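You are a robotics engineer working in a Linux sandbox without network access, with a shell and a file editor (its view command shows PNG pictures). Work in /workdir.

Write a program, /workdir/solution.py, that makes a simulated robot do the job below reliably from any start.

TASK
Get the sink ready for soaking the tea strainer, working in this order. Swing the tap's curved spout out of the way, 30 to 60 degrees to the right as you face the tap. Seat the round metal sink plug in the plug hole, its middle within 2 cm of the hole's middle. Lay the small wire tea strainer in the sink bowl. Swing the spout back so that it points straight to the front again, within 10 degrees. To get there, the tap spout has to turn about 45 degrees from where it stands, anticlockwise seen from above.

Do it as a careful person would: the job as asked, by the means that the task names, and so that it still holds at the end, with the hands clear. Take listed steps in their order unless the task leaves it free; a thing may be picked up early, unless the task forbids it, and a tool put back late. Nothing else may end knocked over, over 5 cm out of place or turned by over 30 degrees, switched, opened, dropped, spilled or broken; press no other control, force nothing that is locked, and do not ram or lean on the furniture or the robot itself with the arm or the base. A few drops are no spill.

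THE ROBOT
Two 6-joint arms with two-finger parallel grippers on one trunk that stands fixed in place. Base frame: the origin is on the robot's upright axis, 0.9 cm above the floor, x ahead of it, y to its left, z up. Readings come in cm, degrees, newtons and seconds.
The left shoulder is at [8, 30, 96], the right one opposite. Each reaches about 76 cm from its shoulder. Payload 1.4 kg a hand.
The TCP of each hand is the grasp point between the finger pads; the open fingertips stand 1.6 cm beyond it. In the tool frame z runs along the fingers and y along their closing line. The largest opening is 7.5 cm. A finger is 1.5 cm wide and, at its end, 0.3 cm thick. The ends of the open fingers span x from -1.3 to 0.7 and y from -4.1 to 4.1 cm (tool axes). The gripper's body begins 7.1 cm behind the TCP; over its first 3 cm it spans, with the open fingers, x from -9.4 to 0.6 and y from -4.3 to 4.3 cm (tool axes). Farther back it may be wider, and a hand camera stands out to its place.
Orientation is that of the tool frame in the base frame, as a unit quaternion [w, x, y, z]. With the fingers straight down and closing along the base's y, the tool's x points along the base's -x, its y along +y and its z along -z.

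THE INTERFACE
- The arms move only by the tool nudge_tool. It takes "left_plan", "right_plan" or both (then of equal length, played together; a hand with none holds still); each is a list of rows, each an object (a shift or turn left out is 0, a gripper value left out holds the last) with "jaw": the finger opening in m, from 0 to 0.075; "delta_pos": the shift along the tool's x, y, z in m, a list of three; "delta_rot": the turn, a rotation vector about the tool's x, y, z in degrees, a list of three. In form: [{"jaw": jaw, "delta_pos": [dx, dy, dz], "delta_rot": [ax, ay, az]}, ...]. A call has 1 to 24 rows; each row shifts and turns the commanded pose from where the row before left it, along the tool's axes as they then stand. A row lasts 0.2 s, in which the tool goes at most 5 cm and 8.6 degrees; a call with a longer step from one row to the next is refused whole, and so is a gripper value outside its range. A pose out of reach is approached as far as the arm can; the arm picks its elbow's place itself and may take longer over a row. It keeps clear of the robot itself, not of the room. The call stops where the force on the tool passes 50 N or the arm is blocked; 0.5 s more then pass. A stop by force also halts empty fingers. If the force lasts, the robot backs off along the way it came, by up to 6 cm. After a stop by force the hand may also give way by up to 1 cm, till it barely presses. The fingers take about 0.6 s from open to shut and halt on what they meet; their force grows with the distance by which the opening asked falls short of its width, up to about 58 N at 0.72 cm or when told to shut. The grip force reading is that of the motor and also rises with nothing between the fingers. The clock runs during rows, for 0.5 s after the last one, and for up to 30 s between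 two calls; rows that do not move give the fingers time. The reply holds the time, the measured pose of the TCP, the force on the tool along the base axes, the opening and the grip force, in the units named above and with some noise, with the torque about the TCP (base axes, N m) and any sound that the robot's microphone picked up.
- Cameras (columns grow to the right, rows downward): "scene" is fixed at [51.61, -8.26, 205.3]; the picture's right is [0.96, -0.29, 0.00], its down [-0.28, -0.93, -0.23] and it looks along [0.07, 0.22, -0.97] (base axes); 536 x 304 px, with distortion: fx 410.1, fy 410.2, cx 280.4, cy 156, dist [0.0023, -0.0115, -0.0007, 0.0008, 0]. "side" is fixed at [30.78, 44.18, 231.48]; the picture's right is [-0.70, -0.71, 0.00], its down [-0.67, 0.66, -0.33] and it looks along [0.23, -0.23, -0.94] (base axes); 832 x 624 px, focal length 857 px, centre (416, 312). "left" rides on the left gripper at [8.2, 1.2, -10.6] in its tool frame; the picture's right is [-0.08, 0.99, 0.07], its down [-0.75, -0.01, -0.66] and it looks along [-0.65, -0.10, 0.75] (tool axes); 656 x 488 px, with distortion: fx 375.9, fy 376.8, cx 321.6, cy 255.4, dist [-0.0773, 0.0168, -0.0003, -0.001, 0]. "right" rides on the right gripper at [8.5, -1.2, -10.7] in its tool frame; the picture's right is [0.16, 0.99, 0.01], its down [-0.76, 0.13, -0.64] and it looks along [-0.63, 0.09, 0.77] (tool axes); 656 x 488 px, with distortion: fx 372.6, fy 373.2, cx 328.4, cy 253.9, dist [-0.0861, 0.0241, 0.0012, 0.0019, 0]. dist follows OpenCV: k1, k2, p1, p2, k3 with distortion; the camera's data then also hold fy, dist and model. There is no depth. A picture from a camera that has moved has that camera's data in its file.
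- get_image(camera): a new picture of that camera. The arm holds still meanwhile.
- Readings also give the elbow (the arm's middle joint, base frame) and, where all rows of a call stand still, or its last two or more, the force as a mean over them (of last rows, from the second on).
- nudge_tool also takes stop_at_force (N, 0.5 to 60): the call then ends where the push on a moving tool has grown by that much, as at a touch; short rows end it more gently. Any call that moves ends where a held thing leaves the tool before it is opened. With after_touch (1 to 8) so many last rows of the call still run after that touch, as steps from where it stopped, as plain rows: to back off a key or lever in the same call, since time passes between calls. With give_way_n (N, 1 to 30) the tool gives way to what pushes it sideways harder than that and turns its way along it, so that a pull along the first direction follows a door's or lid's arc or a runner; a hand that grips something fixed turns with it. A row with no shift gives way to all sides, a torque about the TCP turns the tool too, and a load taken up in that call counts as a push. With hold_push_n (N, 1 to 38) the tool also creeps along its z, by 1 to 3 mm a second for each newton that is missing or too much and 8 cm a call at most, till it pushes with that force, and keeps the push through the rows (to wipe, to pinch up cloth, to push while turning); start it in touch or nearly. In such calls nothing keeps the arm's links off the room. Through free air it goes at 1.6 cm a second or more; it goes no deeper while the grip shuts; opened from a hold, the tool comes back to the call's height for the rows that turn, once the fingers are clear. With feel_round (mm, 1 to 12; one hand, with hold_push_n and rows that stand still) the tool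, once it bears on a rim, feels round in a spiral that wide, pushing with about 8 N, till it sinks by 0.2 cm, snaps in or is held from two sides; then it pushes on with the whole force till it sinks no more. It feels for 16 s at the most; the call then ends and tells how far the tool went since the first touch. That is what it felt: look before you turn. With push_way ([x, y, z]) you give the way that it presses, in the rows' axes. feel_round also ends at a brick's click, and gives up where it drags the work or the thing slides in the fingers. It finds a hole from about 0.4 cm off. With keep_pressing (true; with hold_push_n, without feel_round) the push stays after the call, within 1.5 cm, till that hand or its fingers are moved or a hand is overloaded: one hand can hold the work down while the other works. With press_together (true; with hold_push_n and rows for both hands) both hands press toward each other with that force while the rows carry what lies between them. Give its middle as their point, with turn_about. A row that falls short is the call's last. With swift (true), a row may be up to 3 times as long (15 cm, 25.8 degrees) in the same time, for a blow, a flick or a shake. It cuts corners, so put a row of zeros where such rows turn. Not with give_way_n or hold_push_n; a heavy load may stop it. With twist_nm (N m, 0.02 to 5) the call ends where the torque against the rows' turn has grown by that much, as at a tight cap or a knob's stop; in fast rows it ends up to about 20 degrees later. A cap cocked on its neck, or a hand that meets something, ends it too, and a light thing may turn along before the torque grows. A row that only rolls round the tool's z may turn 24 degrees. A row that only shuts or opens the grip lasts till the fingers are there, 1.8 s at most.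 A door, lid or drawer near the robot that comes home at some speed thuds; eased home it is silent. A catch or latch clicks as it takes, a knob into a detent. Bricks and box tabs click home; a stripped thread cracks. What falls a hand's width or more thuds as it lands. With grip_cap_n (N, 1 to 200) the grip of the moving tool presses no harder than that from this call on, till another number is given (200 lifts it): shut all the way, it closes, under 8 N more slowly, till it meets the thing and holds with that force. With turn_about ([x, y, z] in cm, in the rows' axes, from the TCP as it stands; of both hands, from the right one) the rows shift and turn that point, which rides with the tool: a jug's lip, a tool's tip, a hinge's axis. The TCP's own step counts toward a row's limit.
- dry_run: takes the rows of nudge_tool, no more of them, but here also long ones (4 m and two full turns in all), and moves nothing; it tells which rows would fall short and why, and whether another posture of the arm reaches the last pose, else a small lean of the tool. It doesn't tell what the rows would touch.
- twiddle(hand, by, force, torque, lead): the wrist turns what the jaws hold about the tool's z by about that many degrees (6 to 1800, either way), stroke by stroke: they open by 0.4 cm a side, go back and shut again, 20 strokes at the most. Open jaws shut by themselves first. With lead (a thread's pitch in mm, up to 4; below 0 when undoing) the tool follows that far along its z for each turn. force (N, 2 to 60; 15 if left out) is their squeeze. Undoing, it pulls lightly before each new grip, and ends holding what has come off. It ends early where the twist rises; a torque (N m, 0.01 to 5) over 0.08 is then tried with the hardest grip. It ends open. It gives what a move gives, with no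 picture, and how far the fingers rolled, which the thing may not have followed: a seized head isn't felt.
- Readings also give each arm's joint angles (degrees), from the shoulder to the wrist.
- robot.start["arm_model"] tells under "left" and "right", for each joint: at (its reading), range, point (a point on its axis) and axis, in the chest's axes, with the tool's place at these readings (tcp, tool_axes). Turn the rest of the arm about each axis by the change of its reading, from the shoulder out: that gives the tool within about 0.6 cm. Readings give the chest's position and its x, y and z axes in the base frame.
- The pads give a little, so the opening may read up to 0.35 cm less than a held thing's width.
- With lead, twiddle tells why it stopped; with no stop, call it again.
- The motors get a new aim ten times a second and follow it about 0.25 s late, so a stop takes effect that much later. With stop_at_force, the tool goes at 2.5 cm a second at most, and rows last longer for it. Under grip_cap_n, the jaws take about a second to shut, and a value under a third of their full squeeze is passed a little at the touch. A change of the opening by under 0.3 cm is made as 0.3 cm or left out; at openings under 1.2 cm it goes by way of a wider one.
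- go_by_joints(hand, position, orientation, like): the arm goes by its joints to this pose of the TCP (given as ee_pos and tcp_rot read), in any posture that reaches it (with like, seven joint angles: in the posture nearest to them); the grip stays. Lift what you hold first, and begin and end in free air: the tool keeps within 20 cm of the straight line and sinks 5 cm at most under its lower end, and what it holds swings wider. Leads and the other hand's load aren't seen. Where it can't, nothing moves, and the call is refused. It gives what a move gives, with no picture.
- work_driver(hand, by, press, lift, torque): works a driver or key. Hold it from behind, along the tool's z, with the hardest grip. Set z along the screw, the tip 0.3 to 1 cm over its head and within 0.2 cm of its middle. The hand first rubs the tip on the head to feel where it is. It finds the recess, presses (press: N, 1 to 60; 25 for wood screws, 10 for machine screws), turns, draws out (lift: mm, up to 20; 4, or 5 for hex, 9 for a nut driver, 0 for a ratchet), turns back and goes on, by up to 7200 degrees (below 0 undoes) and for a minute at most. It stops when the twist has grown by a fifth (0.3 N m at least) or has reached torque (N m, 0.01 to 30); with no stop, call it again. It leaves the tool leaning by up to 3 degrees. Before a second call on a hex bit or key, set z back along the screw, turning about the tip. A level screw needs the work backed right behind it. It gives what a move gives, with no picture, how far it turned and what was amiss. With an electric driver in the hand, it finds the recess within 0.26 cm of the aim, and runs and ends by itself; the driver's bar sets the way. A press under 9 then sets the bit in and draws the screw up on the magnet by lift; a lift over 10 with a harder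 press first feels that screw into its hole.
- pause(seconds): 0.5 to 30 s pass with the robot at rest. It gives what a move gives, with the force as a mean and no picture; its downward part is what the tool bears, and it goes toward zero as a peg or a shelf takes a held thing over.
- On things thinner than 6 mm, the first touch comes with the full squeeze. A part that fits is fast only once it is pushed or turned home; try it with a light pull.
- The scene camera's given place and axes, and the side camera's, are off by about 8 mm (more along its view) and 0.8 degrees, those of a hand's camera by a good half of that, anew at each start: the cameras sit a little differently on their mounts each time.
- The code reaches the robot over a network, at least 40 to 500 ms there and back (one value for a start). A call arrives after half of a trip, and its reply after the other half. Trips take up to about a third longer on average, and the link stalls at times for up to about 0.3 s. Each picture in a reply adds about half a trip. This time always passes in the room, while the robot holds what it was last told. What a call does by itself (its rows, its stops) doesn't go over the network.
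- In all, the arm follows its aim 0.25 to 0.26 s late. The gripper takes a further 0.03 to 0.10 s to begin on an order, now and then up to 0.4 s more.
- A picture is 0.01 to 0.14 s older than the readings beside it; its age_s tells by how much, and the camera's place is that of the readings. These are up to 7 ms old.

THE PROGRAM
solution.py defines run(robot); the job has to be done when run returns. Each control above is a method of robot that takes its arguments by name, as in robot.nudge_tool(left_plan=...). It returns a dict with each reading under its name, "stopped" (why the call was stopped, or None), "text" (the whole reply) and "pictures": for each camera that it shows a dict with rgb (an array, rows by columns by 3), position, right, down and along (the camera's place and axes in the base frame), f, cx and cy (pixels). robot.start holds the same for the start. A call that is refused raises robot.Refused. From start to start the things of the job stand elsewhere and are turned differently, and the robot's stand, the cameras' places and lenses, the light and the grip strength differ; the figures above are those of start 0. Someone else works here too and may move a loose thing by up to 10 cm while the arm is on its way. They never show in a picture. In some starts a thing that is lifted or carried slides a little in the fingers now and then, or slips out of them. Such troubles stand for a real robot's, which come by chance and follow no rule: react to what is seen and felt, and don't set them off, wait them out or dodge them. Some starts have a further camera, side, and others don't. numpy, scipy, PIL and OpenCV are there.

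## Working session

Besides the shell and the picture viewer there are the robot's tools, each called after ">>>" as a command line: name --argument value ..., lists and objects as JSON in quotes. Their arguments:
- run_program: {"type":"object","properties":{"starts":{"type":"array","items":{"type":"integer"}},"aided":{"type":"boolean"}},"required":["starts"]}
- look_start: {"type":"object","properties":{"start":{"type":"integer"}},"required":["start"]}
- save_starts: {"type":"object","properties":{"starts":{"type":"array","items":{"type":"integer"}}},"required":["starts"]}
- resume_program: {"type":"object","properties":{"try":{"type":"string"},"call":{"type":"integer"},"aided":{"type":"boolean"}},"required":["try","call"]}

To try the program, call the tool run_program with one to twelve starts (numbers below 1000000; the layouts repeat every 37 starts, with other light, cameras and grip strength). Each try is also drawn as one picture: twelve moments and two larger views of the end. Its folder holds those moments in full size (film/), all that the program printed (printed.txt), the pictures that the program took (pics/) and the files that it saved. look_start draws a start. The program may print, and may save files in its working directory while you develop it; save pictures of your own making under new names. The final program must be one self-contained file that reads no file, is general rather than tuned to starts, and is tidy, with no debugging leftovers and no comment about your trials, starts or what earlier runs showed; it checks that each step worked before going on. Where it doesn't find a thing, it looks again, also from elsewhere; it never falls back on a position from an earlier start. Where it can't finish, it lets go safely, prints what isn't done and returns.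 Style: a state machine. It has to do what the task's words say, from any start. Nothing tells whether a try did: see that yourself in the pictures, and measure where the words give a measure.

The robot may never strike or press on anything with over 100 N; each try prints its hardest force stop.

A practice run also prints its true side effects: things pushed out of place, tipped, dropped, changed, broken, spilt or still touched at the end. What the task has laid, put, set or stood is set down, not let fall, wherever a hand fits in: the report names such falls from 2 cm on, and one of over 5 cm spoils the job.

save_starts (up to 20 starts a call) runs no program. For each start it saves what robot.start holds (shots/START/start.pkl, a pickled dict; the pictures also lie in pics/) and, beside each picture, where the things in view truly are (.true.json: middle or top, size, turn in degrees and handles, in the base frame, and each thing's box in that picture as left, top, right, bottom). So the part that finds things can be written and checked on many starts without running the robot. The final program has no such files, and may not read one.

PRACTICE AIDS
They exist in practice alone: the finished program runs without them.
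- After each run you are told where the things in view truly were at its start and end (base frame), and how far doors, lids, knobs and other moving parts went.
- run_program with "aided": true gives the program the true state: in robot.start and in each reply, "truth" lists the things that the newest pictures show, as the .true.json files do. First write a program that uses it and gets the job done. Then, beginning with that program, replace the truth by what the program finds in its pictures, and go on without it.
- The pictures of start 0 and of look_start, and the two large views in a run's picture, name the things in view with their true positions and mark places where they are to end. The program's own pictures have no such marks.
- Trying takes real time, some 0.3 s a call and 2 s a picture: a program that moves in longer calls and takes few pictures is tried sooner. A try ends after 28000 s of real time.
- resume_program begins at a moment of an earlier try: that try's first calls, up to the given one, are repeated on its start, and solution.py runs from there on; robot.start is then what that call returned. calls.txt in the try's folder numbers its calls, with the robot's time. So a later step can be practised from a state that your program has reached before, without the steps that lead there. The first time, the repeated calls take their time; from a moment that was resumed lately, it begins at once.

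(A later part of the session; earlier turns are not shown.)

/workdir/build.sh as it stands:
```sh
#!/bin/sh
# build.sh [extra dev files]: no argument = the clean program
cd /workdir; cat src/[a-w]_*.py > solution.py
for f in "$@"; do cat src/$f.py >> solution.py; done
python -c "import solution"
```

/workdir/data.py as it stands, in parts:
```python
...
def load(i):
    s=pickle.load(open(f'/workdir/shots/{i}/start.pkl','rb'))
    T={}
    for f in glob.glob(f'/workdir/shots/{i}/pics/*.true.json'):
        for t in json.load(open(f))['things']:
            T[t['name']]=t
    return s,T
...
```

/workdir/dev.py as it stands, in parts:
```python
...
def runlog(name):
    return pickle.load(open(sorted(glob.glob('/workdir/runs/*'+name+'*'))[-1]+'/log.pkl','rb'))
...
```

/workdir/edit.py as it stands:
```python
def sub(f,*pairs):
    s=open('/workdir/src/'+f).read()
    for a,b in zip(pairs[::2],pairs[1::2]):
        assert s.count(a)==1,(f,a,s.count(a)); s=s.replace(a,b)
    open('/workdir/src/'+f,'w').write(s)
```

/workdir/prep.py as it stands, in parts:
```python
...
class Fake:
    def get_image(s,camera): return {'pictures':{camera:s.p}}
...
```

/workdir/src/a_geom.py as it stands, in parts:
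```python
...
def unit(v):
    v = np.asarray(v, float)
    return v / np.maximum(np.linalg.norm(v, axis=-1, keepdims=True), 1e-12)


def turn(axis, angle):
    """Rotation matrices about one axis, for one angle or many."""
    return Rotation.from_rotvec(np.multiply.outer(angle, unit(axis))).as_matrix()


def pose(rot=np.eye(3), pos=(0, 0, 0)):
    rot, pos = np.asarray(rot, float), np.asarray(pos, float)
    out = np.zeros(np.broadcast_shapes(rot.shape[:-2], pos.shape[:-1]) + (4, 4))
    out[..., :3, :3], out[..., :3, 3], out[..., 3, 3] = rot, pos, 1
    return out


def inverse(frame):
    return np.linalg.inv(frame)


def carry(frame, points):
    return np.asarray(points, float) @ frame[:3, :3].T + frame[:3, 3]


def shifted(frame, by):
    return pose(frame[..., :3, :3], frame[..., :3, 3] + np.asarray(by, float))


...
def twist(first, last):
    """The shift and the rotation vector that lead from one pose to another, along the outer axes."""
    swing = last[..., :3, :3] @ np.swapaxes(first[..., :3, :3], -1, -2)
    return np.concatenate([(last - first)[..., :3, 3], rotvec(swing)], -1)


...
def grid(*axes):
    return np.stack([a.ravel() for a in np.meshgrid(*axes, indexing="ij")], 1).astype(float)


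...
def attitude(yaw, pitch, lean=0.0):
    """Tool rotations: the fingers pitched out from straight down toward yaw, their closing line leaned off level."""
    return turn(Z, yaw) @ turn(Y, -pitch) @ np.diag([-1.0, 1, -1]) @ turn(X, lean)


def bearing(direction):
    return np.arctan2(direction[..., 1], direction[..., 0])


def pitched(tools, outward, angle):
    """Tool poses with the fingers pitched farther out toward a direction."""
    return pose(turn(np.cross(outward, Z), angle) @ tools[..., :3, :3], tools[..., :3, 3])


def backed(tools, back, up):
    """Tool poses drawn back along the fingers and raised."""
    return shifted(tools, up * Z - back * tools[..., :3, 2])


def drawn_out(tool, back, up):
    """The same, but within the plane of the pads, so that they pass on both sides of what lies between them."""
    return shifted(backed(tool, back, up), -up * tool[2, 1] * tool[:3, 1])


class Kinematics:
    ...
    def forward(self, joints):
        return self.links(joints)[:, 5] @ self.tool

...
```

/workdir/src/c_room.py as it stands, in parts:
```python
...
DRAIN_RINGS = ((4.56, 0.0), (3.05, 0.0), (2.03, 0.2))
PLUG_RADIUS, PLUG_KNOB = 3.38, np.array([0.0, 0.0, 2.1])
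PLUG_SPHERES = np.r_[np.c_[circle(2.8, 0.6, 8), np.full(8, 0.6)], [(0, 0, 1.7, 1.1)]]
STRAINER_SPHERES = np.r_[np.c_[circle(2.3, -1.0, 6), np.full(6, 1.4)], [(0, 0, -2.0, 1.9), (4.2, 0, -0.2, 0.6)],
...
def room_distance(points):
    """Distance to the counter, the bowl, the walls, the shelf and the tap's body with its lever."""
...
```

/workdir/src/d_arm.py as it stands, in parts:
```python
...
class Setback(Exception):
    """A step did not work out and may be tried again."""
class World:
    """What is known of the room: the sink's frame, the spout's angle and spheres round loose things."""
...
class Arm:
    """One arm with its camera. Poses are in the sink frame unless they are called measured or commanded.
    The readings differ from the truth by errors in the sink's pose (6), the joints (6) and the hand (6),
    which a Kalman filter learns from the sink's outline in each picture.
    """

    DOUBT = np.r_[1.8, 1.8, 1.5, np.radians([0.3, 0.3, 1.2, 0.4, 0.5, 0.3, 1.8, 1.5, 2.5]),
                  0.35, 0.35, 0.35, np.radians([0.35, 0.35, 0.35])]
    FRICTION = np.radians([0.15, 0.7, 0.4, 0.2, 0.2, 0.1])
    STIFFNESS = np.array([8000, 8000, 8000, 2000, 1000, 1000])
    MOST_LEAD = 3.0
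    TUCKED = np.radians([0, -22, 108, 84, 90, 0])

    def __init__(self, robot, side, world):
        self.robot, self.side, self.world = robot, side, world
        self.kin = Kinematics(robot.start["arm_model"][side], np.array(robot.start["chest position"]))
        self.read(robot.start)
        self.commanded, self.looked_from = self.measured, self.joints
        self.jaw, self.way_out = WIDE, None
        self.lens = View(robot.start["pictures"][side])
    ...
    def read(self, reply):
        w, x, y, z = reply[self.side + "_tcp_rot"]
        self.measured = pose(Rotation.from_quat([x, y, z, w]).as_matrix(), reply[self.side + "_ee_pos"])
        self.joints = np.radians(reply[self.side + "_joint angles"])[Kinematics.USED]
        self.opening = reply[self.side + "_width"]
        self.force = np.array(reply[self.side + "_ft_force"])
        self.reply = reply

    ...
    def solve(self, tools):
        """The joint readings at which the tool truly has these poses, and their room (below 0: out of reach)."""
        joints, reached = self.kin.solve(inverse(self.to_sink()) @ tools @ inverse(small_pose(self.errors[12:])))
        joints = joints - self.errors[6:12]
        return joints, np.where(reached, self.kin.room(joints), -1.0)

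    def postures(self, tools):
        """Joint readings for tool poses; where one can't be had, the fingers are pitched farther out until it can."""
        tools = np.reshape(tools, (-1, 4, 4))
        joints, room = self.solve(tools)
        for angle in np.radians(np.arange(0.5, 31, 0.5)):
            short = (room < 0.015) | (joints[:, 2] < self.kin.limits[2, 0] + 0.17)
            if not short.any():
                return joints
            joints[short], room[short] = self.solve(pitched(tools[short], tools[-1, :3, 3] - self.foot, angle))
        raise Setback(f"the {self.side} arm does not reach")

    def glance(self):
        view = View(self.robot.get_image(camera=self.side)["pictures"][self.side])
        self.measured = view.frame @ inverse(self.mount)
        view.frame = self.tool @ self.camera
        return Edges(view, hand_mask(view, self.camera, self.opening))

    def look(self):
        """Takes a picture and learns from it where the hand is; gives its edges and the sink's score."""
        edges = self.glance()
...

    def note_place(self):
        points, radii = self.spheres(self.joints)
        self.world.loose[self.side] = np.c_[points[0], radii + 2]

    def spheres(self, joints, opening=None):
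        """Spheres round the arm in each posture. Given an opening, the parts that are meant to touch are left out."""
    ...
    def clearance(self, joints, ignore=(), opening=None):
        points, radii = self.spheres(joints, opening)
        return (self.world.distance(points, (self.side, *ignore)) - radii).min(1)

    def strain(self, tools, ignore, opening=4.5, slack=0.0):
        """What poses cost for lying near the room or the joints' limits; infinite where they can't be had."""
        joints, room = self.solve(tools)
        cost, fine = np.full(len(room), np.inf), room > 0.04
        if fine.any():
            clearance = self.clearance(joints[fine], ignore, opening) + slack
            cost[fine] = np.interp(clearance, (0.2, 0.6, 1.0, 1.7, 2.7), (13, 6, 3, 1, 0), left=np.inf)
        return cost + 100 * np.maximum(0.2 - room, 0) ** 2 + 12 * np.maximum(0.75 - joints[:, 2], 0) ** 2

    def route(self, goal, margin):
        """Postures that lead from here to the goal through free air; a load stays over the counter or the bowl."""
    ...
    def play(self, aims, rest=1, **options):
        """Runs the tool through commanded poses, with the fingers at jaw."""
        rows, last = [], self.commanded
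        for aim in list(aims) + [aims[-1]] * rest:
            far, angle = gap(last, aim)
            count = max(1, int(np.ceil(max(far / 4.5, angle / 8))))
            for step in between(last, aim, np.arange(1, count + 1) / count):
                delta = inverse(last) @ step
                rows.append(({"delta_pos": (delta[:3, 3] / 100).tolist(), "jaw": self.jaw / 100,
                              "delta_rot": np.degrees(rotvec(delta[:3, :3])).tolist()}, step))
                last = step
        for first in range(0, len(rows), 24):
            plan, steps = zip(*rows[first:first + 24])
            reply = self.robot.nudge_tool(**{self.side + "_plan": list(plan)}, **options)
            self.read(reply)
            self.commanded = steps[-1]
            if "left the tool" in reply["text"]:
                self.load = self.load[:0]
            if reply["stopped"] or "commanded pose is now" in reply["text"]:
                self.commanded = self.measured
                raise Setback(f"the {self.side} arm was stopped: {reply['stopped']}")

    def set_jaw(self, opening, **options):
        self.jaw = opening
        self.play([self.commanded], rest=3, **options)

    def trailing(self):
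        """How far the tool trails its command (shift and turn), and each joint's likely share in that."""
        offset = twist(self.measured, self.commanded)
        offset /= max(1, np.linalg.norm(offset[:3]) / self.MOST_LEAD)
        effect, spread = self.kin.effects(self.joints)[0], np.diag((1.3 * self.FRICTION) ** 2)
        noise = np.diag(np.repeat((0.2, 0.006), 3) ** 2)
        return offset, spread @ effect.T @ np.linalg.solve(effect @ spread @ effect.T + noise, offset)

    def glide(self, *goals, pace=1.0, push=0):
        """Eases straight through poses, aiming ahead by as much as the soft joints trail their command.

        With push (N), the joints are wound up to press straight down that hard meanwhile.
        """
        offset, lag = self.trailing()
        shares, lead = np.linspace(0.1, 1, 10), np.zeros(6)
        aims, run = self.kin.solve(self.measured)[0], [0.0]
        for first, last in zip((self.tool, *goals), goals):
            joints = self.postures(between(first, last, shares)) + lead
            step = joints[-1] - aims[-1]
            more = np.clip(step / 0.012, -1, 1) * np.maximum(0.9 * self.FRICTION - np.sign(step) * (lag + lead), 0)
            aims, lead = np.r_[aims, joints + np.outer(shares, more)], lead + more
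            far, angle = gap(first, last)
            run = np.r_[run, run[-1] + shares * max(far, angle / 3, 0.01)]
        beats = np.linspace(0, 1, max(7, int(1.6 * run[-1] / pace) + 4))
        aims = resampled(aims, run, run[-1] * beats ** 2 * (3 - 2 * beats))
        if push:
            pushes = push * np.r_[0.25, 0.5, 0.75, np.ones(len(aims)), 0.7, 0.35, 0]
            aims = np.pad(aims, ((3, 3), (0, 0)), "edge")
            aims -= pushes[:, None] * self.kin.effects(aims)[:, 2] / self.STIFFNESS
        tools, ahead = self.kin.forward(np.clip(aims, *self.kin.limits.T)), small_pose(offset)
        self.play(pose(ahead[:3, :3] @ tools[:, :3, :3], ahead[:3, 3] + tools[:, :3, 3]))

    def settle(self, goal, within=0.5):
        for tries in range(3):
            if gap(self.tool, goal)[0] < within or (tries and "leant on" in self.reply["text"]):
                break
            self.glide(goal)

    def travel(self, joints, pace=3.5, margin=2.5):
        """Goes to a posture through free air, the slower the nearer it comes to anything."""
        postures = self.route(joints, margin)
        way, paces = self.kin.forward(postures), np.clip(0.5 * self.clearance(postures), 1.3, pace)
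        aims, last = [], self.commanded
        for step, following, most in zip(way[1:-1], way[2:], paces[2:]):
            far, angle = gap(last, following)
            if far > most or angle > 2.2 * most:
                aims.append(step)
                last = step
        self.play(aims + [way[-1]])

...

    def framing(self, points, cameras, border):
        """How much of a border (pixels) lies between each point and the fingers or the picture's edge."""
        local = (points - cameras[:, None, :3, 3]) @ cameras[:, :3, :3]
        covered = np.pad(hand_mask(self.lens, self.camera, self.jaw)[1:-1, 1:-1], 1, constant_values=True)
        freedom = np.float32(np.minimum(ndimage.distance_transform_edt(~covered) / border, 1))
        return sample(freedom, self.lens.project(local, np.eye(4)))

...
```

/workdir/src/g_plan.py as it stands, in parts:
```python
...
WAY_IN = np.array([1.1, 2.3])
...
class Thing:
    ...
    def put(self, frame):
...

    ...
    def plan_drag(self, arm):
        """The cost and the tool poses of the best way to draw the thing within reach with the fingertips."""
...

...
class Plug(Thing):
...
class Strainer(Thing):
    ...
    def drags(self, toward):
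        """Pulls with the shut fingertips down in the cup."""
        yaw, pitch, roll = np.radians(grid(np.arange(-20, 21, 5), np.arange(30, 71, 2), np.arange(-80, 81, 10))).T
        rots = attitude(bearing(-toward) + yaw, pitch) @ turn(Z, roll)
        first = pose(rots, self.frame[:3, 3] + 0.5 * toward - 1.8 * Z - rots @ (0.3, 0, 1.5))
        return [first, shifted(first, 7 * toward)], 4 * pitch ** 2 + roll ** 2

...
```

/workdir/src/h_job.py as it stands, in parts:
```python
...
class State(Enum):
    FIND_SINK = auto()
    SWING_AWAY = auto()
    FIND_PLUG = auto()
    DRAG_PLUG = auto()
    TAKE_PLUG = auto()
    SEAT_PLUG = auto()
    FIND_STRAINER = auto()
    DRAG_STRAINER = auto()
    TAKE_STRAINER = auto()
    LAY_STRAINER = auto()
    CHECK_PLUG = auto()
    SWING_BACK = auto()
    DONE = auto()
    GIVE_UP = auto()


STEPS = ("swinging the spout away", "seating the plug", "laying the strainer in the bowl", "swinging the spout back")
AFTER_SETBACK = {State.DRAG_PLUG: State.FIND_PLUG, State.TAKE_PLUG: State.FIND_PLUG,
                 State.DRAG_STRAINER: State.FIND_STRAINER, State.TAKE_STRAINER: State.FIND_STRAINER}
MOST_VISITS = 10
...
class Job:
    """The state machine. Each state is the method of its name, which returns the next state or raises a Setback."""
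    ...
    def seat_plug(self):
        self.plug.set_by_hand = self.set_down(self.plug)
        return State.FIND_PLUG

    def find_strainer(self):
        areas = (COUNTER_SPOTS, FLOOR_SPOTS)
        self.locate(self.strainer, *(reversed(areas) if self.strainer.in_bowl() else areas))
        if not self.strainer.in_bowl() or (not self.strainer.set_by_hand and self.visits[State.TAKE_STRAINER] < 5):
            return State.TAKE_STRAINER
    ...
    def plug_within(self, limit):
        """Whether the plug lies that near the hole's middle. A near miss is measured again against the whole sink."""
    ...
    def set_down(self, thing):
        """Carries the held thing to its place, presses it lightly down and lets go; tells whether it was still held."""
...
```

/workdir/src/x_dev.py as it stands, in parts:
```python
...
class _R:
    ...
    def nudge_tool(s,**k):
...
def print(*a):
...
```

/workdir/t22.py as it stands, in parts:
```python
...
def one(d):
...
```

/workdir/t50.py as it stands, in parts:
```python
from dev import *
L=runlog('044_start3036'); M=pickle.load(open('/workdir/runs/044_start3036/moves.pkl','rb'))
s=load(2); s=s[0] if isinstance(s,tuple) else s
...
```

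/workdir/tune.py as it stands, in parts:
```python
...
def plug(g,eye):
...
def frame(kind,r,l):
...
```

```bash
cd /workdir && cp -r src tmp/src_v7 && cat > /tmp/e.py <<'EOF'
from edit import sub
sub('c_room.py','''PLUG_RADIUS, PLUG_KNOB = 3.38, np.array([0.0, 0.0, 2.1])
''','''PLUG_RADIUS, PLUG_KNOB, PLUG_TOP = 3.38, 2.1 * Z, 2.7 * Z
FINGERTIP = np.array([0.4, 0.0, 1.55])
''')
sub('g_plan.py','rots @ (0.3, 0, 1.5))','rots @ FINGERTIP)')
sub('h_job.py','''    SEAT_PLUG = auto()
''','''    SEAT_PLUG = auto()
    PRESS_PLUG = auto()
''','''        self.plug.set_by_hand = self.set_down(self.plug)
        return State.FIND_PLUG
''','''        self.plug.set_by_hand = self.set_down(self.plug)
        return State.PRESS_PLUG if self.plug.set_by_hand else State.FIND_PLUG

    def press_plug(self):
        self.arm.press(carry(self.plug.frame, PLUG_TOP), 10)
        return State.FIND_PLUG
''','''State.TAKE_PLUG: State.FIND_PLUG,
''','''State.TAKE_PLUG: State.FIND_PLUG, State.PRESS_PLUG: State.FIND_PLUG,
''')
sub('d_arm.py','''    def framing(self''','''    def press(self, point, force):
        """Presses down on a point just beneath the hand with the shut fingertips."""
        above = self.tool
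        tool = shifted(above, point - carry(above, FINGERTIP))
        self.set_jaw(0)
        self.settle(shifted(tool, 1.2 * Z), 0.4)
        self.glide(tool)
        self.glide(self.tool, push=force)
        self.glide(shifted(self.tool, 2 * Z), above, pace=1.5)

    def framing(self''')
EOF
PYTHONPATH=. python /tmp/e.py && cat > src/x7.py <<'EOF'

def _pl(s,tag):
    s.robot.get_image(camera=s.arm.side)
    p=_D['T']['plug']; print('PLUG',tag,carry(inverse(_D['S']),p['centre']).round(2).tolist(),p['tilt'],'tip',carry(s.arm.tool,FINGERTIP),s.arm.force)
def _exp(s):
    s.plug_within(2); a=s.arm; _pl(s,'before')
    a.travel(a.postures(backed(pose(attitude(-0.17,0.82,0.1),s.plug.frame[:3,3]+PLUG_KNOB),2.7,4.6))[0]); a.look()
    a.press(carry(s.plug.frame,PLUG_TOP),10); _pl(s,'after')
    return State.DONE
Job.find_plug=_exp
EOF
./build.sh x_dev x_resume x7 && echo ok
```

```text
ok
```

>>> resume_program --try "040_start3043" --call 38 --aided true

```text
start 3043: the program ran to its end; ended at 161 s after 27 calls; force stops 0; side effects: none; picture: runs/051_start3043/film.png
truly, at the start (base frame, cm): tap spout middle [79.8, 24.1, 118.7], turned to 0.0 degrees (shut 0.0, open 60.0); plug middle [75.7, 32.0, 75.8], turned -153.0 degrees; kitchen sink plug hole top [67.1, 24.7, 74.5], turned -93.0 degrees; tea strainer middle [60.2, -13.9, 93.8], turned -52.0 degrees; sink bowl inside top [64.1, 24.9, 74.5], turned -93.0 degrees; sponge middle [39.7, -23.4, 93.1]; dish cloth middle [49.3, -62.5, 91.5], its own corners [[33.4, -46.9, 91.5], [33.8, -77.2, 91.6], [64.2, -77.4, 91.5], [63.8, -47.2, 91.5]], 100% lying open; dish brush middle [56.6, -34.8, 93.4], turned -2.0 degrees; top sink unit drawer middle [53.3, -52.7, 79.1], slid to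 0.0 (shut 0.0, open 47.5)
truly, at the end (base frame, cm): tap spout middle [81.8, 18.5, 118.7], turned to 45.0 degrees (shut 0.0, open 60.0); plug middle [67.3, 24.5, 75.8], turned -163.0 degrees; kitchen sink plug hole top [67.1, 24.7, 74.5], turned -93.0 degrees; tea strainer middle [60.2, -13.9, 93.8], turned -52.0 degrees; sink bowl inside top [64.1, 24.9, 74.5], turned -93.0 degrees; sponge middle [39.7, -23.4, 93.1]; dish cloth middle [49.3, -62.5, 91.5], its own corners [[33.4, -46.9, 91.5], [33.8, -77.2, 91.6], [64.2, -77.4, 91.5], [63.8, -47.2, 91.5]], 100% lying open; dish brush middle [56.6, -34.8, 93.4], turned -2.0 degrees; top sink unit drawer middle [53.3, -52.7, 79.1], slid to 0.0 (shut 0.0, open 47.5)
truly, parts that move: tap spout turns from 0 (shut) to 60 (open) degrees: 0 at the start, 0 to 45 on the way, 45 at the end; top sink unit drawer slides from 0 (shut) to 475 (open) mm: 0 at the start, 0 to 0 on the way, 0 at the end; tap lever turns from 0 (shut) to 40 (open) degrees: 0 at the start, 0 to 0 on the way, 0 at the end
PLUG before [3.22, -0.34, 1.6] 5 tip [ 3.   2.4 16.9] [2.9 0.3 2.2]
PLUG after [3.22, -0.24, 1.3] 0 tip [2.6 0.1 8.6] [ 3.7 -0.7 -1.6]
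Done.
```

```bash
cd /workdir && cat > /tmp/e.py <<'EOF'
from edit import sub
s=open('src/d_arm.py').read()
a=s.index('    def postures(self'); b=s.index('    def glance(self')
s=s[:a]+'''    def postures(self, tools):
        """Joint readings for tool poses, with the fingers pitched farther out where the arm is too short for one.

        A stretched forearm that is drawn back over the sink's rim hooks on it. So till it is clear, the fingers
        are pitched down instead of bending the elbow.
        """
        tools = np.reshape(tools, (-1, 1, 4, 4))
        angles = np.radians(np.arange(-60, 151) / 5)
        joints, room = self.solve(pitched(tools, tools[-1, 0, :3, 3] - self.foot, angles))
        elbow, bends = self.joints[2] - 0.03 * self.leans(), joints[:, 2]
        costs = np.where((room > 0.015) & (bends > min(self.kin.limits[2, 0] + 0.17, elbow - 0.02)), 0, np.inf)
        if elbow < self.STRETCHED:
            costs += 10 * np.maximum(bends - elbow, 0) * (self.limb_clearance(joints) < 2)
        costs = costs.reshape(len(tools), -1) + np.abs(angles)
        if costs.min(1).max() == np.inf:
            raise Setback(f"the {self.side} arm does not reach")
        return joints[costs.argmin(1) + len(angles) * np.arange(len(tools))]

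'''+s[b:]
open('src/d_arm.py','w').write(s)
sub('d_arm.py','''    MOST_LEAD = 3.0
''','''    MOST_LEAD, STRETCHED = 3.0, 0.9
''','''    def note_place(self):''','''    def leans(self):
        return "leant on" in self.reply["text"]

    def note_place(self):''',
'''(tries and "leant on" in self.reply["text"])''','''(tries and self.leans())''',
'''    def strain(self''','''    def limb_clearance(self, joints):
        """The clearance of the upper arm and the forearm from the sink unit."""
        points, radii = self.spheres(joints)
        limb = np.flatnonzero(self.body[:, 0] <= 2)
        return (room_distance(points[:, limb]) - radii[limb]).min(1)

    def strain(self''',
'''        offset = twist(self.measured, self.commanded)
''','''        offset = twist(self.measured, self.measured if self.leans() else self.commanded)
''',
'''        postures = self.route(joints, margin)
''','''        if self.joints[2] < self.STRETCHED and self.limb_clearance(self.joints)[0] < 1.2:
            self.glide(shifted(self.tool, 4 * Z))
        postures = self.route(joints, margin)
''')
EOF
PYTHONPATH=. python /tmp/e.py && ./build.sh x_dev && cat > t53.py <<'EOF'
from dev import *
L=runlog('044_start3036'); M=pickle.load(open('/workdir/runs/044_start3036/moves.pkl','rb'))
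s=load(2); s=s[0] if isinstance(s,tuple) else s
class R: start=s
w=World(); l=L[4]; w.sink=l['sink']; w.spout=l['spout']
a=Arm(R,'left',w); a.errors=l['err']; a.camera=l['cam']
a.joints=np.radians([5.8,91.0,23.4,0.7,82.1,-39.4]); a.measured=a.commanded=a.kin.forward(a.joints)[0]; a.reply={'text':'leant on'}
def play(aims,**k):
    q=a.kin.solve(np.array(aims))[0]; print(np.round(np.c_[np.degrees(q[:,1:4]),a.limb_clearance(q)].T,1))
a.play=play
t=time.time(); a.glide(drawn_out(a.tool,*WAY_IN),backed(a.tool,*2*WAY_IN),pace=1.5); print(time.time()-t)
p=Plug(w); p.put(pose(pos=(12.1,-3.6,0))); c,way=p.plan_drag(a); print(c)
a.glide(*shifted(np.array(way[1:]), (a.tool - way[0])[:3, 3]), pace=0.7)
EOF
python t53.py
```

```text
[[91.  91.1 89.8 82.6 78.  76.1 74.3 72.9 72.  71.6]
 [23.4 22.  21.8 36.1 44.8 46.5 47.8 48.8 49.4 49.6]
 [ 0.7  3.1  6.3 -2.5 -8.2 -7.8 -7.3 -6.8 -6.4 -6.3]
 [ 0.2  0.6  1.4  2.2  2.4  3.2  3.4  3.8  4.   4.1]]
0.04934859275817871
27.874880370399516
[[91.  91.1 91.5 91.2 90.8 90.3 89.6 88.9 86.7 84.6 82.9 81.4 80.2 79.1 78.2 77.5 76.9 76.5 76.3 76.2]
 [23.4 22.8 21.3 21.2 20.9 20.8 21.1 21.1 24.9 28.7 31.7 34.2 36.2 38.  39.4 40.5 41.4 42.  42.4 42.5]
 [ 0.7  1.4  3.2  4.2  5.6  7.   8.2  9.7  9.2  8.5  8.2  8.1  8.3  8.5  8.8  9.1  9.4  9.6  9.8  9.9]
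 [ 0.2  0.3  0.5  0.7  1.   1.2  1.5  1.7  2.6  3.3  3.5  3.7  3.9  4.   4.2  4.3  4.3  4.3  4.3  4.3]]
```

```bash
cd /workdir && cat > /tmp/e.py <<'EOF'
from edit import sub
sub('d_arm.py','''            run = np.r_[run, run[-1] + shares * max(far, angle / 3, 0.01)]
''','''            elbow_runs = 16 * np.abs(np.diff(aims[-len(shares) - 1:, 2]))
            run = np.r_[run, run[-1] + np.maximum(elbow_runs, max(far, angle / 3, 0.01) / len(shares)).cumsum()]
''')
EOF
PYTHONPATH=. python /tmp/e.py && python t53.py && cat >> src/x_resume.py <<'EOF'
_a0=Arm.__init__
def _a1(s,robot,side,world):
    _a0(s,robot,side,world)
    if side==RESYNC:
        q=s.joints; s.jaw=s.opening
        s.play(s.kin.forward(q+np.outer(np.linspace(.1,1,10),np.radians([0,-22,0,0,0,0]))))
        q=s.joints; q2=q.copy(); q2[1]=np.radians(50); q2[2]=np.radians(25)
        s.play(s.kin.forward(np.linspace(q,q2,10)))
        try: s.play([shifted(s.commanded,k*unit(s.measured[:3,3]-s.kin.foot)) for k in range(1,8)])
        except Setback as e: print('  resync',e)
        s.play(s.kin.forward(np.linspace(s.joints,q,10)))
Arm.__init__=_a1
RESYNC='left'
EOF
./build.sh x_dev x_resume && echo ok
```

```text
[[91.  91.  90.8 89.5 88.2 86.7 85.  82.9 80.8 78.7 76.7 75.  73.6 72.5 71.9 71.6]
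 [23.4 22.9 21.8 21.5 24.2 27.7 31.5 35.5 39.6 43.7 46.  47.3 48.4 49.1 49.5 49.6]
 [ 0.7  1.6  3.9  7.3  5.6  3.2  0.4 -2.1 -4.8 -7.5 -7.9 -7.5 -7.  -6.6 -6.4 -6.3]
 [ 0.2  0.4  0.8  1.5  2.   2.2  2.2  2.2  2.3  2.4  3.   3.3  3.6  3.9  4.1  4.1]]
0.047168731689453125
27.874880370399516
[[91.  91.1 91.2 91.4 91.3 90.9 90.5 89.8 89.2 88.  86.8 85.7 84.5 83.3 82.1 80.9 79.8 78.8 78.  77.4 76.8 76.5 76.2 76.2]
 [23.4 23.2 22.7 21.9 21.3 21.  20.5 20.8 20.8 22.7 24.8 26.9 29.  31.1 33.1 35.1 36.9 38.5 39.7 40.7 41.5 42.1 42.4 42.5]
 [ 0.7  0.9  1.5  2.5  3.7  5.2  6.9  8.1  9.6  9.5  9.2  8.8  8.4  8.2  8.1  8.2  8.3  8.6  8.9  9.2  9.5  9.7  9.8  9.9]
 [ 0.2  0.2  0.3  0.4  0.6  1.   1.1  1.4  1.6  2.1  2.5  3.   3.3  3.4  3.6  3.8  3.9  4.1  4.2  4.4  4.3  4.3  4.3  4.3]]
ok
```

>>> resume_program --try "040_start3036" --call 23 --aided true

```text
start 3036: the program ran to its end; ended at 194 s after 45 calls; force stops 0; side effects: none; picture: runs/052_start3036/film.png
truly, at the start (base frame, cm): tap spout middle [83.5, 25.3, 119.2], turned to 0.0 degrees (shut 0.0, open 60.0); plug middle [74.3, 26.3, 76.3], turned 71.0 degrees; kitchen sink plug hole top [70.8, 26.3, 75.0], turned -95.0 degrees; tea strainer middle [65.7, -11.3, 94.3], turned -34.0 degrees; sink bowl inside top [67.8, 26.6, 75.0], turned -95.0 degrees; dish cloth middle [50.1, -60.2, 92.1], its own corners [[34.8, -44.2, 92.1], [34.2, -74.4, 92.1], [64.5, -75.7, 92.1], [65.2, -45.4, 92.1]], 100% lying open; dish brush middle [52.0, -31.3, 94.0], turned 36.0 degrees; sponge middle [45.7, -17.5, 93.6]; top sink unit drawer middle [54.5, -50.6, 79.6], slid to 0.0 (shut 0.0, open 47.5)
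truly, at the end (base frame, cm): tap spout middle [85.4, 19.4, 119.2], turned to 46.7 degrees (shut 0.0, open 60.0); plug middle [80.0, 23.0, 76.3], turned 64.0 degrees; kitchen sink plug hole top [70.8, 26.3, 75.0], turned -95.0 degrees; tea strainer middle [65.7, -11.3, 94.3], turned -34.0 degrees; sink bowl inside top [67.8, 26.6, 75.0], turned -95.0 degrees; dish cloth middle [50.1, -60.2, 92.1], its own corners [[34.8, -44.2, 92.1], [34.2, -74.4, 92.1], [64.5, -75.7, 92.1], [65.2, -45.4, 92.1]], 100% lying open; dish brush middle [52.0, -31.3, 94.0], turned 36.0 degrees; sponge middle [45.7, -17.5, 93.6]; top sink unit drawer middle [54.5, -50.6, 79.6], slid to 0.0 (shut 0.0, open 47.5)
truly, parts that move: tap spout turns from 0 (shut) to 60 (open) degrees: 0 at the start, 0 to 46.7 on the way, 46.7 at the end; top sink unit drawer slides from 0 (shut) to 475 (open) mm: 0 at the start, 0 to 0 on the way, 0 at the end; tap lever turns from 0 (shut) to 40 (open) degrees: 0 at the start, 0 to 0 on the way, 0 at the end
Setback in drag_plug: no arm reaches the plug
Setback in find_plug: the left arm was stopped: stopped in row 4 (left hand): the arm was blocked; the commanded pose is now the measured one
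Setback in drag_plug: no arm reaches the plug
Setback in drag_plug: the left arm was stopped: stopped in row 4 (left hand): the held thing left the tool; the commanded pose is now the measured one
Setback in drag_plug: no arm reaches the plug
Setback in drag_plug: no arm reaches the plug
Setback in drag_plug: no arm reaches the plug
Setback in drag_plug: no arm reaches the plug
Setback in drag_plug: no arm reaches the plug
Setback in drag_plug: no arm reaches the plug
Not done: seating the plug; laying the strainer in the bowl; swinging the spout back.
```

```bash
cd /workdir; sed -n '/STATE drag_plug/,$p' runs/052_start3036/trace.txt | grep -v "plan \|drag right\|STATE take" | head -62 | cut -c1-200 | sed 's/the commanded pose is now the measured one//; s/array//; s/stops so far.*//'
```

```text
STATE drag_plug
   drag left inf [11.7 -3.2  2.5] y17 p31 l-42
   drag left inf [11.7 -3.2  2.5] y17 p31 l-42
Setback in drag_plug: no arm reaches the plug
STATE find_plug
     travel l t116 [-6.  -6.3 12. ] y-106 p-25 l48 lag [0. 0. 0.] F [-3.  0.  0.] w 7.44 0.1 cl-0.9 stopped in row 4 (left hand): the arm was blocked;  the le
Setback in find_plug: the left arm was stopped: stopped in row 4 (left hand): the arm was blocked; 
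STATE find_plug
     travel l t118 [-0.7  2.1 20.2] y-86 p-13 l40 lag [-0.   0.4 -0.2] F [-4.  1. -0.] w 7.44 0.0 cl10.2  
   look 4 0.79 [-0.6  2.1 20.2] y-86 p-13 l39
   FOUND plug 0.77 [12.2 -3.4  0. ] truth (([12.1, -3.6, -0.1]), 0)
STATE drag_plug
   drag left inf [11.8 -3.1  2.5] y17 p31 l-42
   drag left inf [11.8 -3.1  2.5] y17 p31 l-42
Setback in drag_plug: no arm reaches the plug
STATE find_plug
     travel l t125 [-0.7  0.1 11.3] y-52 p6 l39 lag [ 0.1  0.  -0.1] F [-15.   4.   0.] w 7.44 0.0 cl4.7  
   look 5 0.71 [-0.9  0.2 11. ] y-53 p6 l39
   FOUND plug 0.73 [12.1 -3.7  0. ] truth (([12.1, -3.6, -0.1]), 0)
STATE drag_plug
   drag left 41.0 [10.9 -3.4  2.6] y-35 p58 l40
   drag left 41.0 [10.9 -3.4  2.6] y-35 p58 l40
     travel l t132 [ 9.  -3.   8.6] y-39 p52 l38 lag [-0.1  0.1 -0.4] F [-9.  1.  2.] w 4.44 0.0 cl5.8  
   look 6 0.85 [ 9.1 -3.4  8.1] y-38 p52 l37
   FOUND plug 0.68 [12.3 -3.7  0. ] truth (([12.1, -3.6, -0.1]), 0)
   drag left 38.5 [11.  -3.4  2.6] y-28 p61 l36
     travel l t136 [ 8.7 -3.2  6.3] y-30 p59 l36 lag [0.3 0.1 1.7] F [ 8. -0. -4.] w 3.12 0.1 cl2.9  
     settle l t138 [ 9.2 -4.   4.3] y-28 p60 l36 lag [ 0.  -0.2 -0.2] F [-8.  2.  3.] w 3.12 0.0 cl1.4  the left forearm leant on something, up to 5 N 
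   look 7 9.00 [ 9.2 -4.1  4.3] y-28 p61 l36
   FOUND plug 0.48 [12.4 -4.2  0. ] truth (([12.1, -3.6, -0.1]), 0)
     settle l t143 [11.4 -3.2  3.7] y-27 p62 l37 lag [-0.5 -0.1 -1.6] F [ 7. -1.  1.] w 3.12 0.0 cl0.1  the left forearm leant on something, up to 8 N 
     set_jaw l t145 [11.6 -3.2  4.1] y-27 p63 l38 lag [0. 0. 0.] F [-2. -0.  0.] w 0.04 0.1 cl0.1 stopped in row 4 (left hand): the held thing left the tool; 
Setback in drag_plug: the left arm was stopped: stopped in row 4 (left hand): the held thing left the tool; 
STATE find_plug
     release l t147 [11.7 -3.2  4.2] y-27 p63 l37 lag [-0.   0.  -0.1] F [ 2.  0. -0.] w 3.14 0.0 cl0.2  the left forearm leant on something, up to 17 N 
     release l t152 [ 9.5 -2.8  8.9] y-27 p63 l37 lag [0.1 0.1 1.1] F [ 8. -2. -3.] w 3.14 0.0 cl3.6  
     travel l t156 [ 0.6 -4.5 14.6] y-105 p-18 l43 lag [ 0.  -0.2  0.9] F [ 6. -0. -1.] w 7.5 0.1 cl6.7  
   look 8 0.70 [ 0.7 -4.5 15.2] y-104 p-18 l43
   FOUND plug 0.83 [12.7 -2.6  0. ] truth (([12.5, -2.5, -0.1]), 0)
STATE drag_plug
   drag left inf [12.2 -2.4  2.5] y18 p31 l-42
   drag left inf [12.2 -2.4  2.5] y18 p31 l-42
Setback in drag_plug: no arm reaches the plug
STATE find_plug
     travel l t161 [ 2.9 -5.  13.4] y-100 p-24 l43 lag [-0.  -0.1 -0.5] F [-6.  3.  1.] w 7.5 0.2 cl4.7  
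   look 9 0.73 [ 2.8 -5.  13.2] y-100 p-24 l43
   FOUND plug 0.81 [12.5 -2.6  0. ] truth (([12.5, -2.5, -0.1]), 0)
STATE drag_plug
   drag left inf [12.  -2.3  2.5] y18 p31 l-42
   drag left inf [12.  -2.3  2.5] y18 p31 l-42
Setback in drag_plug: no arm reaches the plug
STATE find_plug
     travel l t167 [ 3.2 -1.8 10.9] y-96 p-22 l48 lag [-0.2  0.1 -0.7] F [ 2. -2.  1.] w 7.5 0.1 cl4.6  
   look 10 0.78 [ 3.2 -2.1 10.9] y-96 p-22 l48
   FOUND plug 0.68 [12.6 -2.6  0. ] truth (([12.5, -2.5, -0.1]), 0)
STATE drag_plug
   drag left inf [12.1 -2.3  2.5] y18 p31 l-42
   drag left inf [12.1 -2.3  2.5] y18 p31 l-42
Setback in drag_plug: no arm reaches the plug
STATE find_plug
     travel l t173 [ 0.7 -4.4  9.2] y-75 p-8 l49 lag [ 0.3 -0.3  1.4] F [-7.  3. -1.] w 7.5 0.1 cl3.6  
   look 11 0.82 [ 0.7 -4.1  9.1] y-75 p-8 l50
```

```bash
cd /workdir && sed -n '1,/STATE drag_plug/p' runs/052_start3036/trace.txt | grep "travel\|resync\|  l t" | cut -c1-220; grep "t116" runs/052_start3036/trace.txt | cut -c150-; python - <<'EOF'
import pickle,numpy as np,re
np.set_printoptions(precision=1,suppress=True,linewidth=200)
M=pickle.load(open('/workdir/runs/052_start3036/moves.pkl','rb'))
k=[i for i,m in enumerate(M) if 'blocked' in m['text']][0]
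for m in M[k-1:k+1]:
    print('q',np.degrees(m['q']),'cmd',np.degrees(m['cmd']),re.findall(r'up to \d+ N|row \d+',m['text']))
    if 'blocked' in m['text']: print(np.degrees(m['aims'][:8]).T)
EOF
```

```text
     travel l t91 [-29.3  13.5  28.8] y-31 p41 l-2 lag [ 6.4 -0.3  1.6] F [-1. -0. -1.] w 7.44 0.1 cl14.4 
     travel l t96 [-33.  -12.2  44. ] y10 p42 l-38 lag [ 6.7 -0.2  2.5] F [-0.  1. -2.] w 7.44 0.1 cl10.3 
     travel l t103 [-16.9  -2.2  33.9] y-104 p-37 l31 lag [ 6.9 -0.4  1.5] F [-4.  3. -2.] w 7.44 0.1 cl10.6 
     travel l t110 [-2.6 -6.5 11.2] y-106 p-25 l42 lag [ 6.4 -0.3  0.8] F [-1.  0.  1.] w 7.44 0.0 cl1.4 
; the commanded pose is now the measured one the left wrist leant on something, up to 30 N stops so far: 1 stopped in row 4 (left hand): the arm was blocked; the commanded pose is now the measured one
q [ 18.8  51.7  79.6   8.3 113.  -87.7] cmd [ 16.8  68.5  43.8  27.9 111.  -88.5] []
q [ 19.4  43.5  95.9  -5.1 113.3 -87. ] cmd [ 19.4  43.4  96.1  -5.3 113.2 -87. ] ['up to 30 N', 'row 4']
[[ 18.3  16.9  14.1  10.9   8.5]
 [ 51.8  51.9  52.2  52.6  52.9]
 [ 78.5  75.2  68.6  60.9  55.4]
 [  9.4  12.7  19.3  27.   32.5]
 [112.2 110.  105.5 100.3  96.5]
 [-87.8 -88.1 -88.7 -89.4 -89.9]]
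```

```bash
cd /workdir && head -8 runs/052_start3036/trace.txt | cut -c1-200; sed -n 22,30p runs/052_start3036/calls.txt; cat > src/x7.py <<'EOF'

def run(robot):
    def show(r): print(r['left_ee_pos'],r['left_joint angles'][3],repr(r['stopped']),[l for l in r['text'].split('\n') if not l.startswith(('left','right','time','chest'))])
    r=robot.start
    w,x,y,z=r['left_tcp_rot']; R=Rotation.from_quat([x,y,z,w]).as_matrix()
    def go(v,n): show(robot.nudge_tool(left_plan=[{'delta_pos':(R.T@np.array(v)/100).tolist()}]*n+[{}]))
    go((0,0,2),14)
    for k in range(6): go((.5,0,0),4)
    go((-.5,0,0),4); go((-.5,0,0),4)
EOF
./build.sh x7 && echo ok
```

```text
STATE find_sink
   sink 1.15(1)
   sink 0.81(1)
STATE swing_away
     travel l t91 [-29.3  13.5  28.8] y-31 p41 l-2 lag [ 6.4 -0.3  1.6] F [-1. -0. -1.] w 7.44 0.1 cl14.4 
   look 0 0.92 [-29.9  12.9  29. ] y-34 p41 l3
     travel l t96 [-33.  -12.2  44. ] y10 p42 l-38 lag [ 6.7 -0.2  2.5] F [-0.  1. -2.] w 7.44 0.1 cl10.3 
   look 1 1.00 [-33.  -12.   44.3] y10 p42 l-38
22 67.5 s nudge_tool
23 67.9 s get_image
24 68.5 s get_image
25 69.0 s get_image
26 69.5 s get_image
27 70.1 s get_image
28 73.5 s nudge_tool
29 76.5 s nudge_tool
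30 77.6 s nudge_tool
ok
```

>>> resume_program --try "040_start3036" --call 27

```text
start 3036: the program ran to its end; ended at 94 s after 9 calls; force stops 0; side effects: none; picture: runs/053_start3036/film.png
truly, at the start (base frame, cm): tap spout middle [83.5, 25.3, 119.2], turned to 0.0 degrees (shut 0.0, open 60.0); plug middle [74.3, 26.3, 76.3], turned 71.0 degrees; kitchen sink plug hole top [70.8, 26.3, 75.0], turned -95.0 degrees; tea strainer middle [65.7, -11.3, 94.3], turned -34.0 degrees; sink bowl inside top [67.8, 26.6, 75.0], turned -95.0 degrees; dish cloth middle [50.1, -60.2, 92.1], its own corners [[34.8, -44.2, 92.1], [34.2, -74.4, 92.1], [64.5, -75.7, 92.1], [65.2, -45.4, 92.1]], 100% lying open; dish brush middle [52.0, -31.3, 94.0], turned 36.0 degrees; sponge middle [45.7, -17.5, 93.6]; top sink unit drawer middle [54.5, -50.6, 79.6], slid to 0.0 (shut 0.0, open 47.5)
truly, at the end (base frame, cm): tap spout middle [85.4, 19.4, 119.2], turned to 46.7 degrees (shut 0.0, open 60.0); plug middle [79.6, 22.0, 76.3], turned 70.0 degrees; kitchen sink plug hole top [70.8, 26.3, 75.0], turned -95.0 degrees; tea strainer middle [65.7, -11.3, 94.3], turned -34.0 degrees; sink bowl inside top [67.8, 26.6, 75.0], turned -95.0 degrees; tap lever middle [90.7, 18.7, 99.2], turned to 0.0 degrees (shut 0.0, open 40.0); dish cloth middle [50.1, -60.2, 92.1], its own corners [[34.8, -44.2, 92.1], [34.2, -74.4, 92.1], [64.5, -75.7, 92.1], [65.2, -45.4, 92.1]], 100% lying open; dish brush middle [52.0, -31.3, 94.0], turned 36.0 degrees; sponge middle [45.7, -17.5, 93.6]; top sink unit drawer middle [54.5, -50.6, 79.6], slid to 0.0 (shut 0.0, open 47.5)
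truly, parts that move: tap spout turns from 0 (shut) to 60 (open) degrees: 0 at the start, 0 to 46.7 on the way, 46.7 at the end; top sink unit drawer slides from 0 (shut) to 475 (open) mm: 0 at the start, 0 to 0 on the way, 0 at the end; tap lever turns from 0 (shut) to 40 (open) degrees: 0 at the start, 0 to 0 on the way, 0 at the end
[75.0, 24.0, 83.45] 15.9 None []
[74.99, 23.99, 83.41] 15.9 None []
[74.98, 23.94, 83.34] 15.9 None []
[74.97, 24.02, 83.41] 15.9 None []
[74.97, 24.02, 83.41] 15.9 None []
[74.97, 24.02, 83.41] 15.9 None []
[74.97, 24.02, 83.41] 15.9 None []
[73.05, 24.0, 83.16] 44.6 None []
[71.07, 24.07, 83.18] 57.9 None []
```

```bash
cd /workdir && python - <<'EOF'
import pickle,glob,re,collections
M=pickle.load(open('/workdir/runs/052_start3036/moves.pkl','rb'))
c=collections.Counter(); ex={}
for d in sorted(glob.glob('/workdir/runs/0[2-5]*')):
    try: M=pickle.load(open(d+'/moves.pkl','rb'))
    except Exception: continue
    for m in M or []:
        for l in m['text'].split('\n'):
            k=re.sub(r'-?\d+\.?\d*','N',re.sub('left|right','H',l))
            if k.startswith(('H_','time','chest')): continue
            c[k]+=1; ex.setdefault(k,[]).append(d.split('/')[-1])
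for k,n in c.most_common(): print(n,k[:260],sorted(set(ex[k]))[-4:] if n<40 else '')
EOF
sed -i "s/not l.startswith(('left','right','time','chest'))/not l.startswith(('left_','right','time','chest'))/; s/for k in range(6)/for k in range(1)/" src/x7.py && ./build.sh x7 && echo ok
```

```text
7715 H joints allow a turn about the tool's z of: [N, N] 
44 the H forearm leant on something, up to N N 
42 stops so far: N 
25 hardest press of base, trunk or arm so far: N N ['044_start3036']
18 stopped in row N (H hand): the held thing H the tool; the commanded pose is now the measured one ['037_start3000', '038_start3012', '038_start3020', '052_start3036']
8 stopped in row N (H hand): the arm was blocked (forearm on something outside); the commanded pose is now the measured one ['044_start3036']
2 heard: thud ['025_start2035', '025_start2040']
1 the H upper arm leant on something, up to N N ['037_start3006']
1 the H wrist leant on something, up to N N ['052_start3036']
1 stopped in row N (H hand): the arm was blocked; the commanded pose is now the measured one ['052_start3036']
ok
```

>>> resume_program --try "040_start3036" --call 27

```text
start 3036: the program ran to its end; ended at 89 s after 4 calls; force stops 0; side effects: none; picture: runs/054_start3036/film.png
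truly, at the start (base frame, cm): tap spout middle [83.5, 25.3, 119.2], turned to 0.0 degrees (shut 0.0, open 60.0); plug middle [74.3, 26.3, 76.3], turned 71.0 degrees; kitchen sink plug hole top [70.8, 26.3, 75.0], turned -95.0 degrees; tea strainer middle [65.7, -11.3, 94.3], turned -34.0 degrees; sink bowl inside top [67.8, 26.6, 75.0], turned -95.0 degrees; dish cloth middle [50.1, -60.2, 92.1], its own corners [[34.8, -44.2, 92.1], [34.2, -74.4, 92.1], [64.5, -75.7, 92.1], [65.2, -45.4, 92.1]], 100% lying open; dish brush middle [52.0, -31.3, 94.0], turned 36.0 degrees; sponge middle [45.7, -17.5, 93.6]; top sink unit drawer middle [54.5, -50.6, 79.6], slid to 0.0 (shut 0.0, open 47.5)
truly, at the end (base frame, cm): tap spout middle [85.4, 19.4, 119.2], turned to 46.7 degrees (shut 0.0, open 60.0); plug middle [79.6, 22.0, 76.3], turned 70.0 degrees; kitchen sink plug hole top [70.8, 26.3, 75.0], turned -95.0 degrees; tea strainer middle [65.7, -11.3, 94.3], turned -34.0 degrees; sink bowl inside top [67.8, 26.6, 75.0], turned -95.0 degrees; tap lever middle [90.7, 18.7, 99.2], turned to 0.0 degrees (shut 0.0, open 40.0); dish cloth middle [50.1, -60.2, 92.1], its own corners [[34.8, -44.2, 92.1], [34.2, -74.4, 92.1], [64.5, -75.7, 92.1], [65.2, -45.4, 92.1]], 100% lying open; dish brush middle [52.0, -31.3, 94.0], turned 36.0 degrees; sponge middle [45.7, -17.5, 93.6]; top sink unit drawer middle [54.5, -50.6, 79.6], slid to 0.0 (shut 0.0, open 47.5)
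truly, parts that move: tap spout turns from 0 (shut) to 60 (open) degrees: 0 at the start, 0 to 46.7 on the way, 46.7 at the end; top sink unit drawer slides from 0 (shut) to 475 (open) mm: 0 at the start, 0 to 0 on the way, 0 at the end; tap lever turns from 0 (shut) to 40 (open) degrees: 0 at the start, 0 to 0 on the way, 0 at the end
[74.98, 23.94, 83.39] 15.9 None ['left hand out of reach, approached as far as the arm can: row 1 (row 1: the arm is stretched; short by 0.8 cm and 0.0 degrees)', "left joints allow a turn about the tool's z of: [70.0, 0.0]"]
[74.97, 23.93, 83.37] 15.9 None ['left hand out of reach, approached as far as the arm can: row 1 (row 1: the arm is stretched; short by 0.5 cm and 0.0 degrees)', "left joints allow a turn about the tool's z of: [70.0, 0.0]"]
[72.85, 23.92, 83.28] 45.4 None ["left joints allow a turn about the tool's z of: [70.0, -160.0]"]
[70.83, 24.09, 83.24] 59.1 None ["left joints allow a turn about the tool's z of: [70.0, -160.0]"]
```

```bash
cd /workdir && cat > /tmp/e.py <<'EOF'
from edit import sub
sub('d_arm.py','''            if reply["stopped"] or "commanded pose is now" in reply["text"]:
''','''            if reply["stopped"] or "out of reach" in reply["text"] or "commanded pose is now" in reply["text"]:
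''','''stopped: {reply['stopped']}")''','''stopped: {reply['stopped'] or 'out of reach'}")''')
EOF
PYTHONPATH=. python /tmp/e.py; cat > t54.py <<'EOF'
from dev import *
for name,lay,h in (('052_start3036',2,'left'),('036_start2112',3,'right'),('037_start3000',3,'right')):
    L=runlog(name); l=[x for x in L if x['tag']=='drag_plug'][0]
    s=load(lay); s=s[0] if isinstance(s,tuple) else s
    class R: start=s
    w=World(); w.sink=l['sink']; w.spout=l['spout']
    a=Arm(R,h,w); a.errors=l['err']; a.camera=l['cam']
    P=l['found'][0][1][:3,3]; toward=unit((a.foot-P)*(1,1,0)); print(name,P,np.degrees(a.errors[6:12]))
    o=grid(np.arange(-45,46,3),np.arange(40,75,.5),np.arange(-80,81,4)); yaw,pitch,roll=np.radians(o.T)
    rots=attitude(bearing(-toward)+yaw,pitch)@turn(Z,roll)
    for short in (.7,1.0,1.35,1.6,1.8,2.0,2.3):
        T=backed(pose(rots,P+PLUG_KNOB),short,0); q,room=a.solve(T); ok=np.flatnonzero((room>.04))
        if not len(ok): print(short,'none'); continue
        c=a.clearance(q[ok],('left','right'),3.1); k=ok[c.argmax()]
        print('  ',short,'cl %.2f'%c.max(),'limb %.2f'%a.limb_clearance(q[k])[0],o[k],'lean %.0f'%np.degrees(np.arcsin(T[k,2,1])),'elbow %.0f'%np.degrees(q[k,2]))
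EOF
python t54.py
```

```text
052_start3036 [12.26 -3.66  0.  ] [ 0.05  0.04 -0.06 -2.77  0.92 -4.09]
   0.7 cl -1.32 limb -1.32 [ 15.  62. -80.] lean -60 elbow 21
   1.0 cl -0.79 limb -0.79 [ 15.   60.5 -80. ] lean -59 elbow 21
   1.35 cl -0.11 limb -0.11 [ 15.  59. -80.] lean -58 elbow 23
   1.6 cl 0.35 limb 0.35 [ 15.  58. -80.] lean -57 elbow 23
   1.8 cl 0.70 limb 0.70 [ 15.  58. -76.] lean -55 elbow 24
   2.0 cl 1.04 limb 1.04 [ 15.  58. -72.] lean -54 elbow 24
   2.3 cl 1.54 limb 1.54 [ 15.  57. -72.] lean -53 elbow 25
036_start2112 [ 1.91 18.03  0.  ] [-0.06  0.01 -0.05 -1.45  0.16  2.04]
   0.7 cl -0.71 limb -0.71 [ 21.   62.5 -72. ] lean -58 elbow 21
   1.0 cl -0.25 limb -0.25 [ 24.   60.5 -80. ] lean -59 elbow 23
   1.35 cl 0.28 limb 0.28 [ 24.  62. -64.] lean -53 elbow 23
   1.6 cl 0.65 limb 0.65 [-6. 58. 76.] lean 55 elbow 24
   1.8 cl 0.96 limb 0.96 [ 27.  60. -72.] lean -55 elbow 25
   2.0 cl 1.23 limb 1.23 [ 27.  60. -68.] lean -53 elbow 25
   2.3 cl 1.60 limb 1.60 [ 27.  59. -68.] lean -53 elbow 25
037_start3000 [ 1.83 18.09  0.  ] [ 0.04  0.2  -0.03 -1.69  0.63  2.3 ]
   0.7 cl -0.74 limb -0.74 [ 21.  64. -64.] lean -54 elbow 20
   1.0 cl -0.24 limb -0.24 [ 24.  63. -68.] lean -56 elbow 22
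   1.35 cl 0.28 limb 0.28 [-6.  58.5 76. ] lean 56 elbow 22
   1.6 cl 0.65 limb 0.65 [ 27.   61.5 -68. ] lean -55 elbow 23
   1.8 cl 0.92 limb 0.92 [-3. 59. 68.] lean 53 elbow 24
   2.0 cl 1.22 limb 1.22 [-3. 57. 76.] lean 54 elbow 24
   2.3 cl 1.61 limb 1.61 [ 30.  60. -72.] lean -55 elbow 26
```

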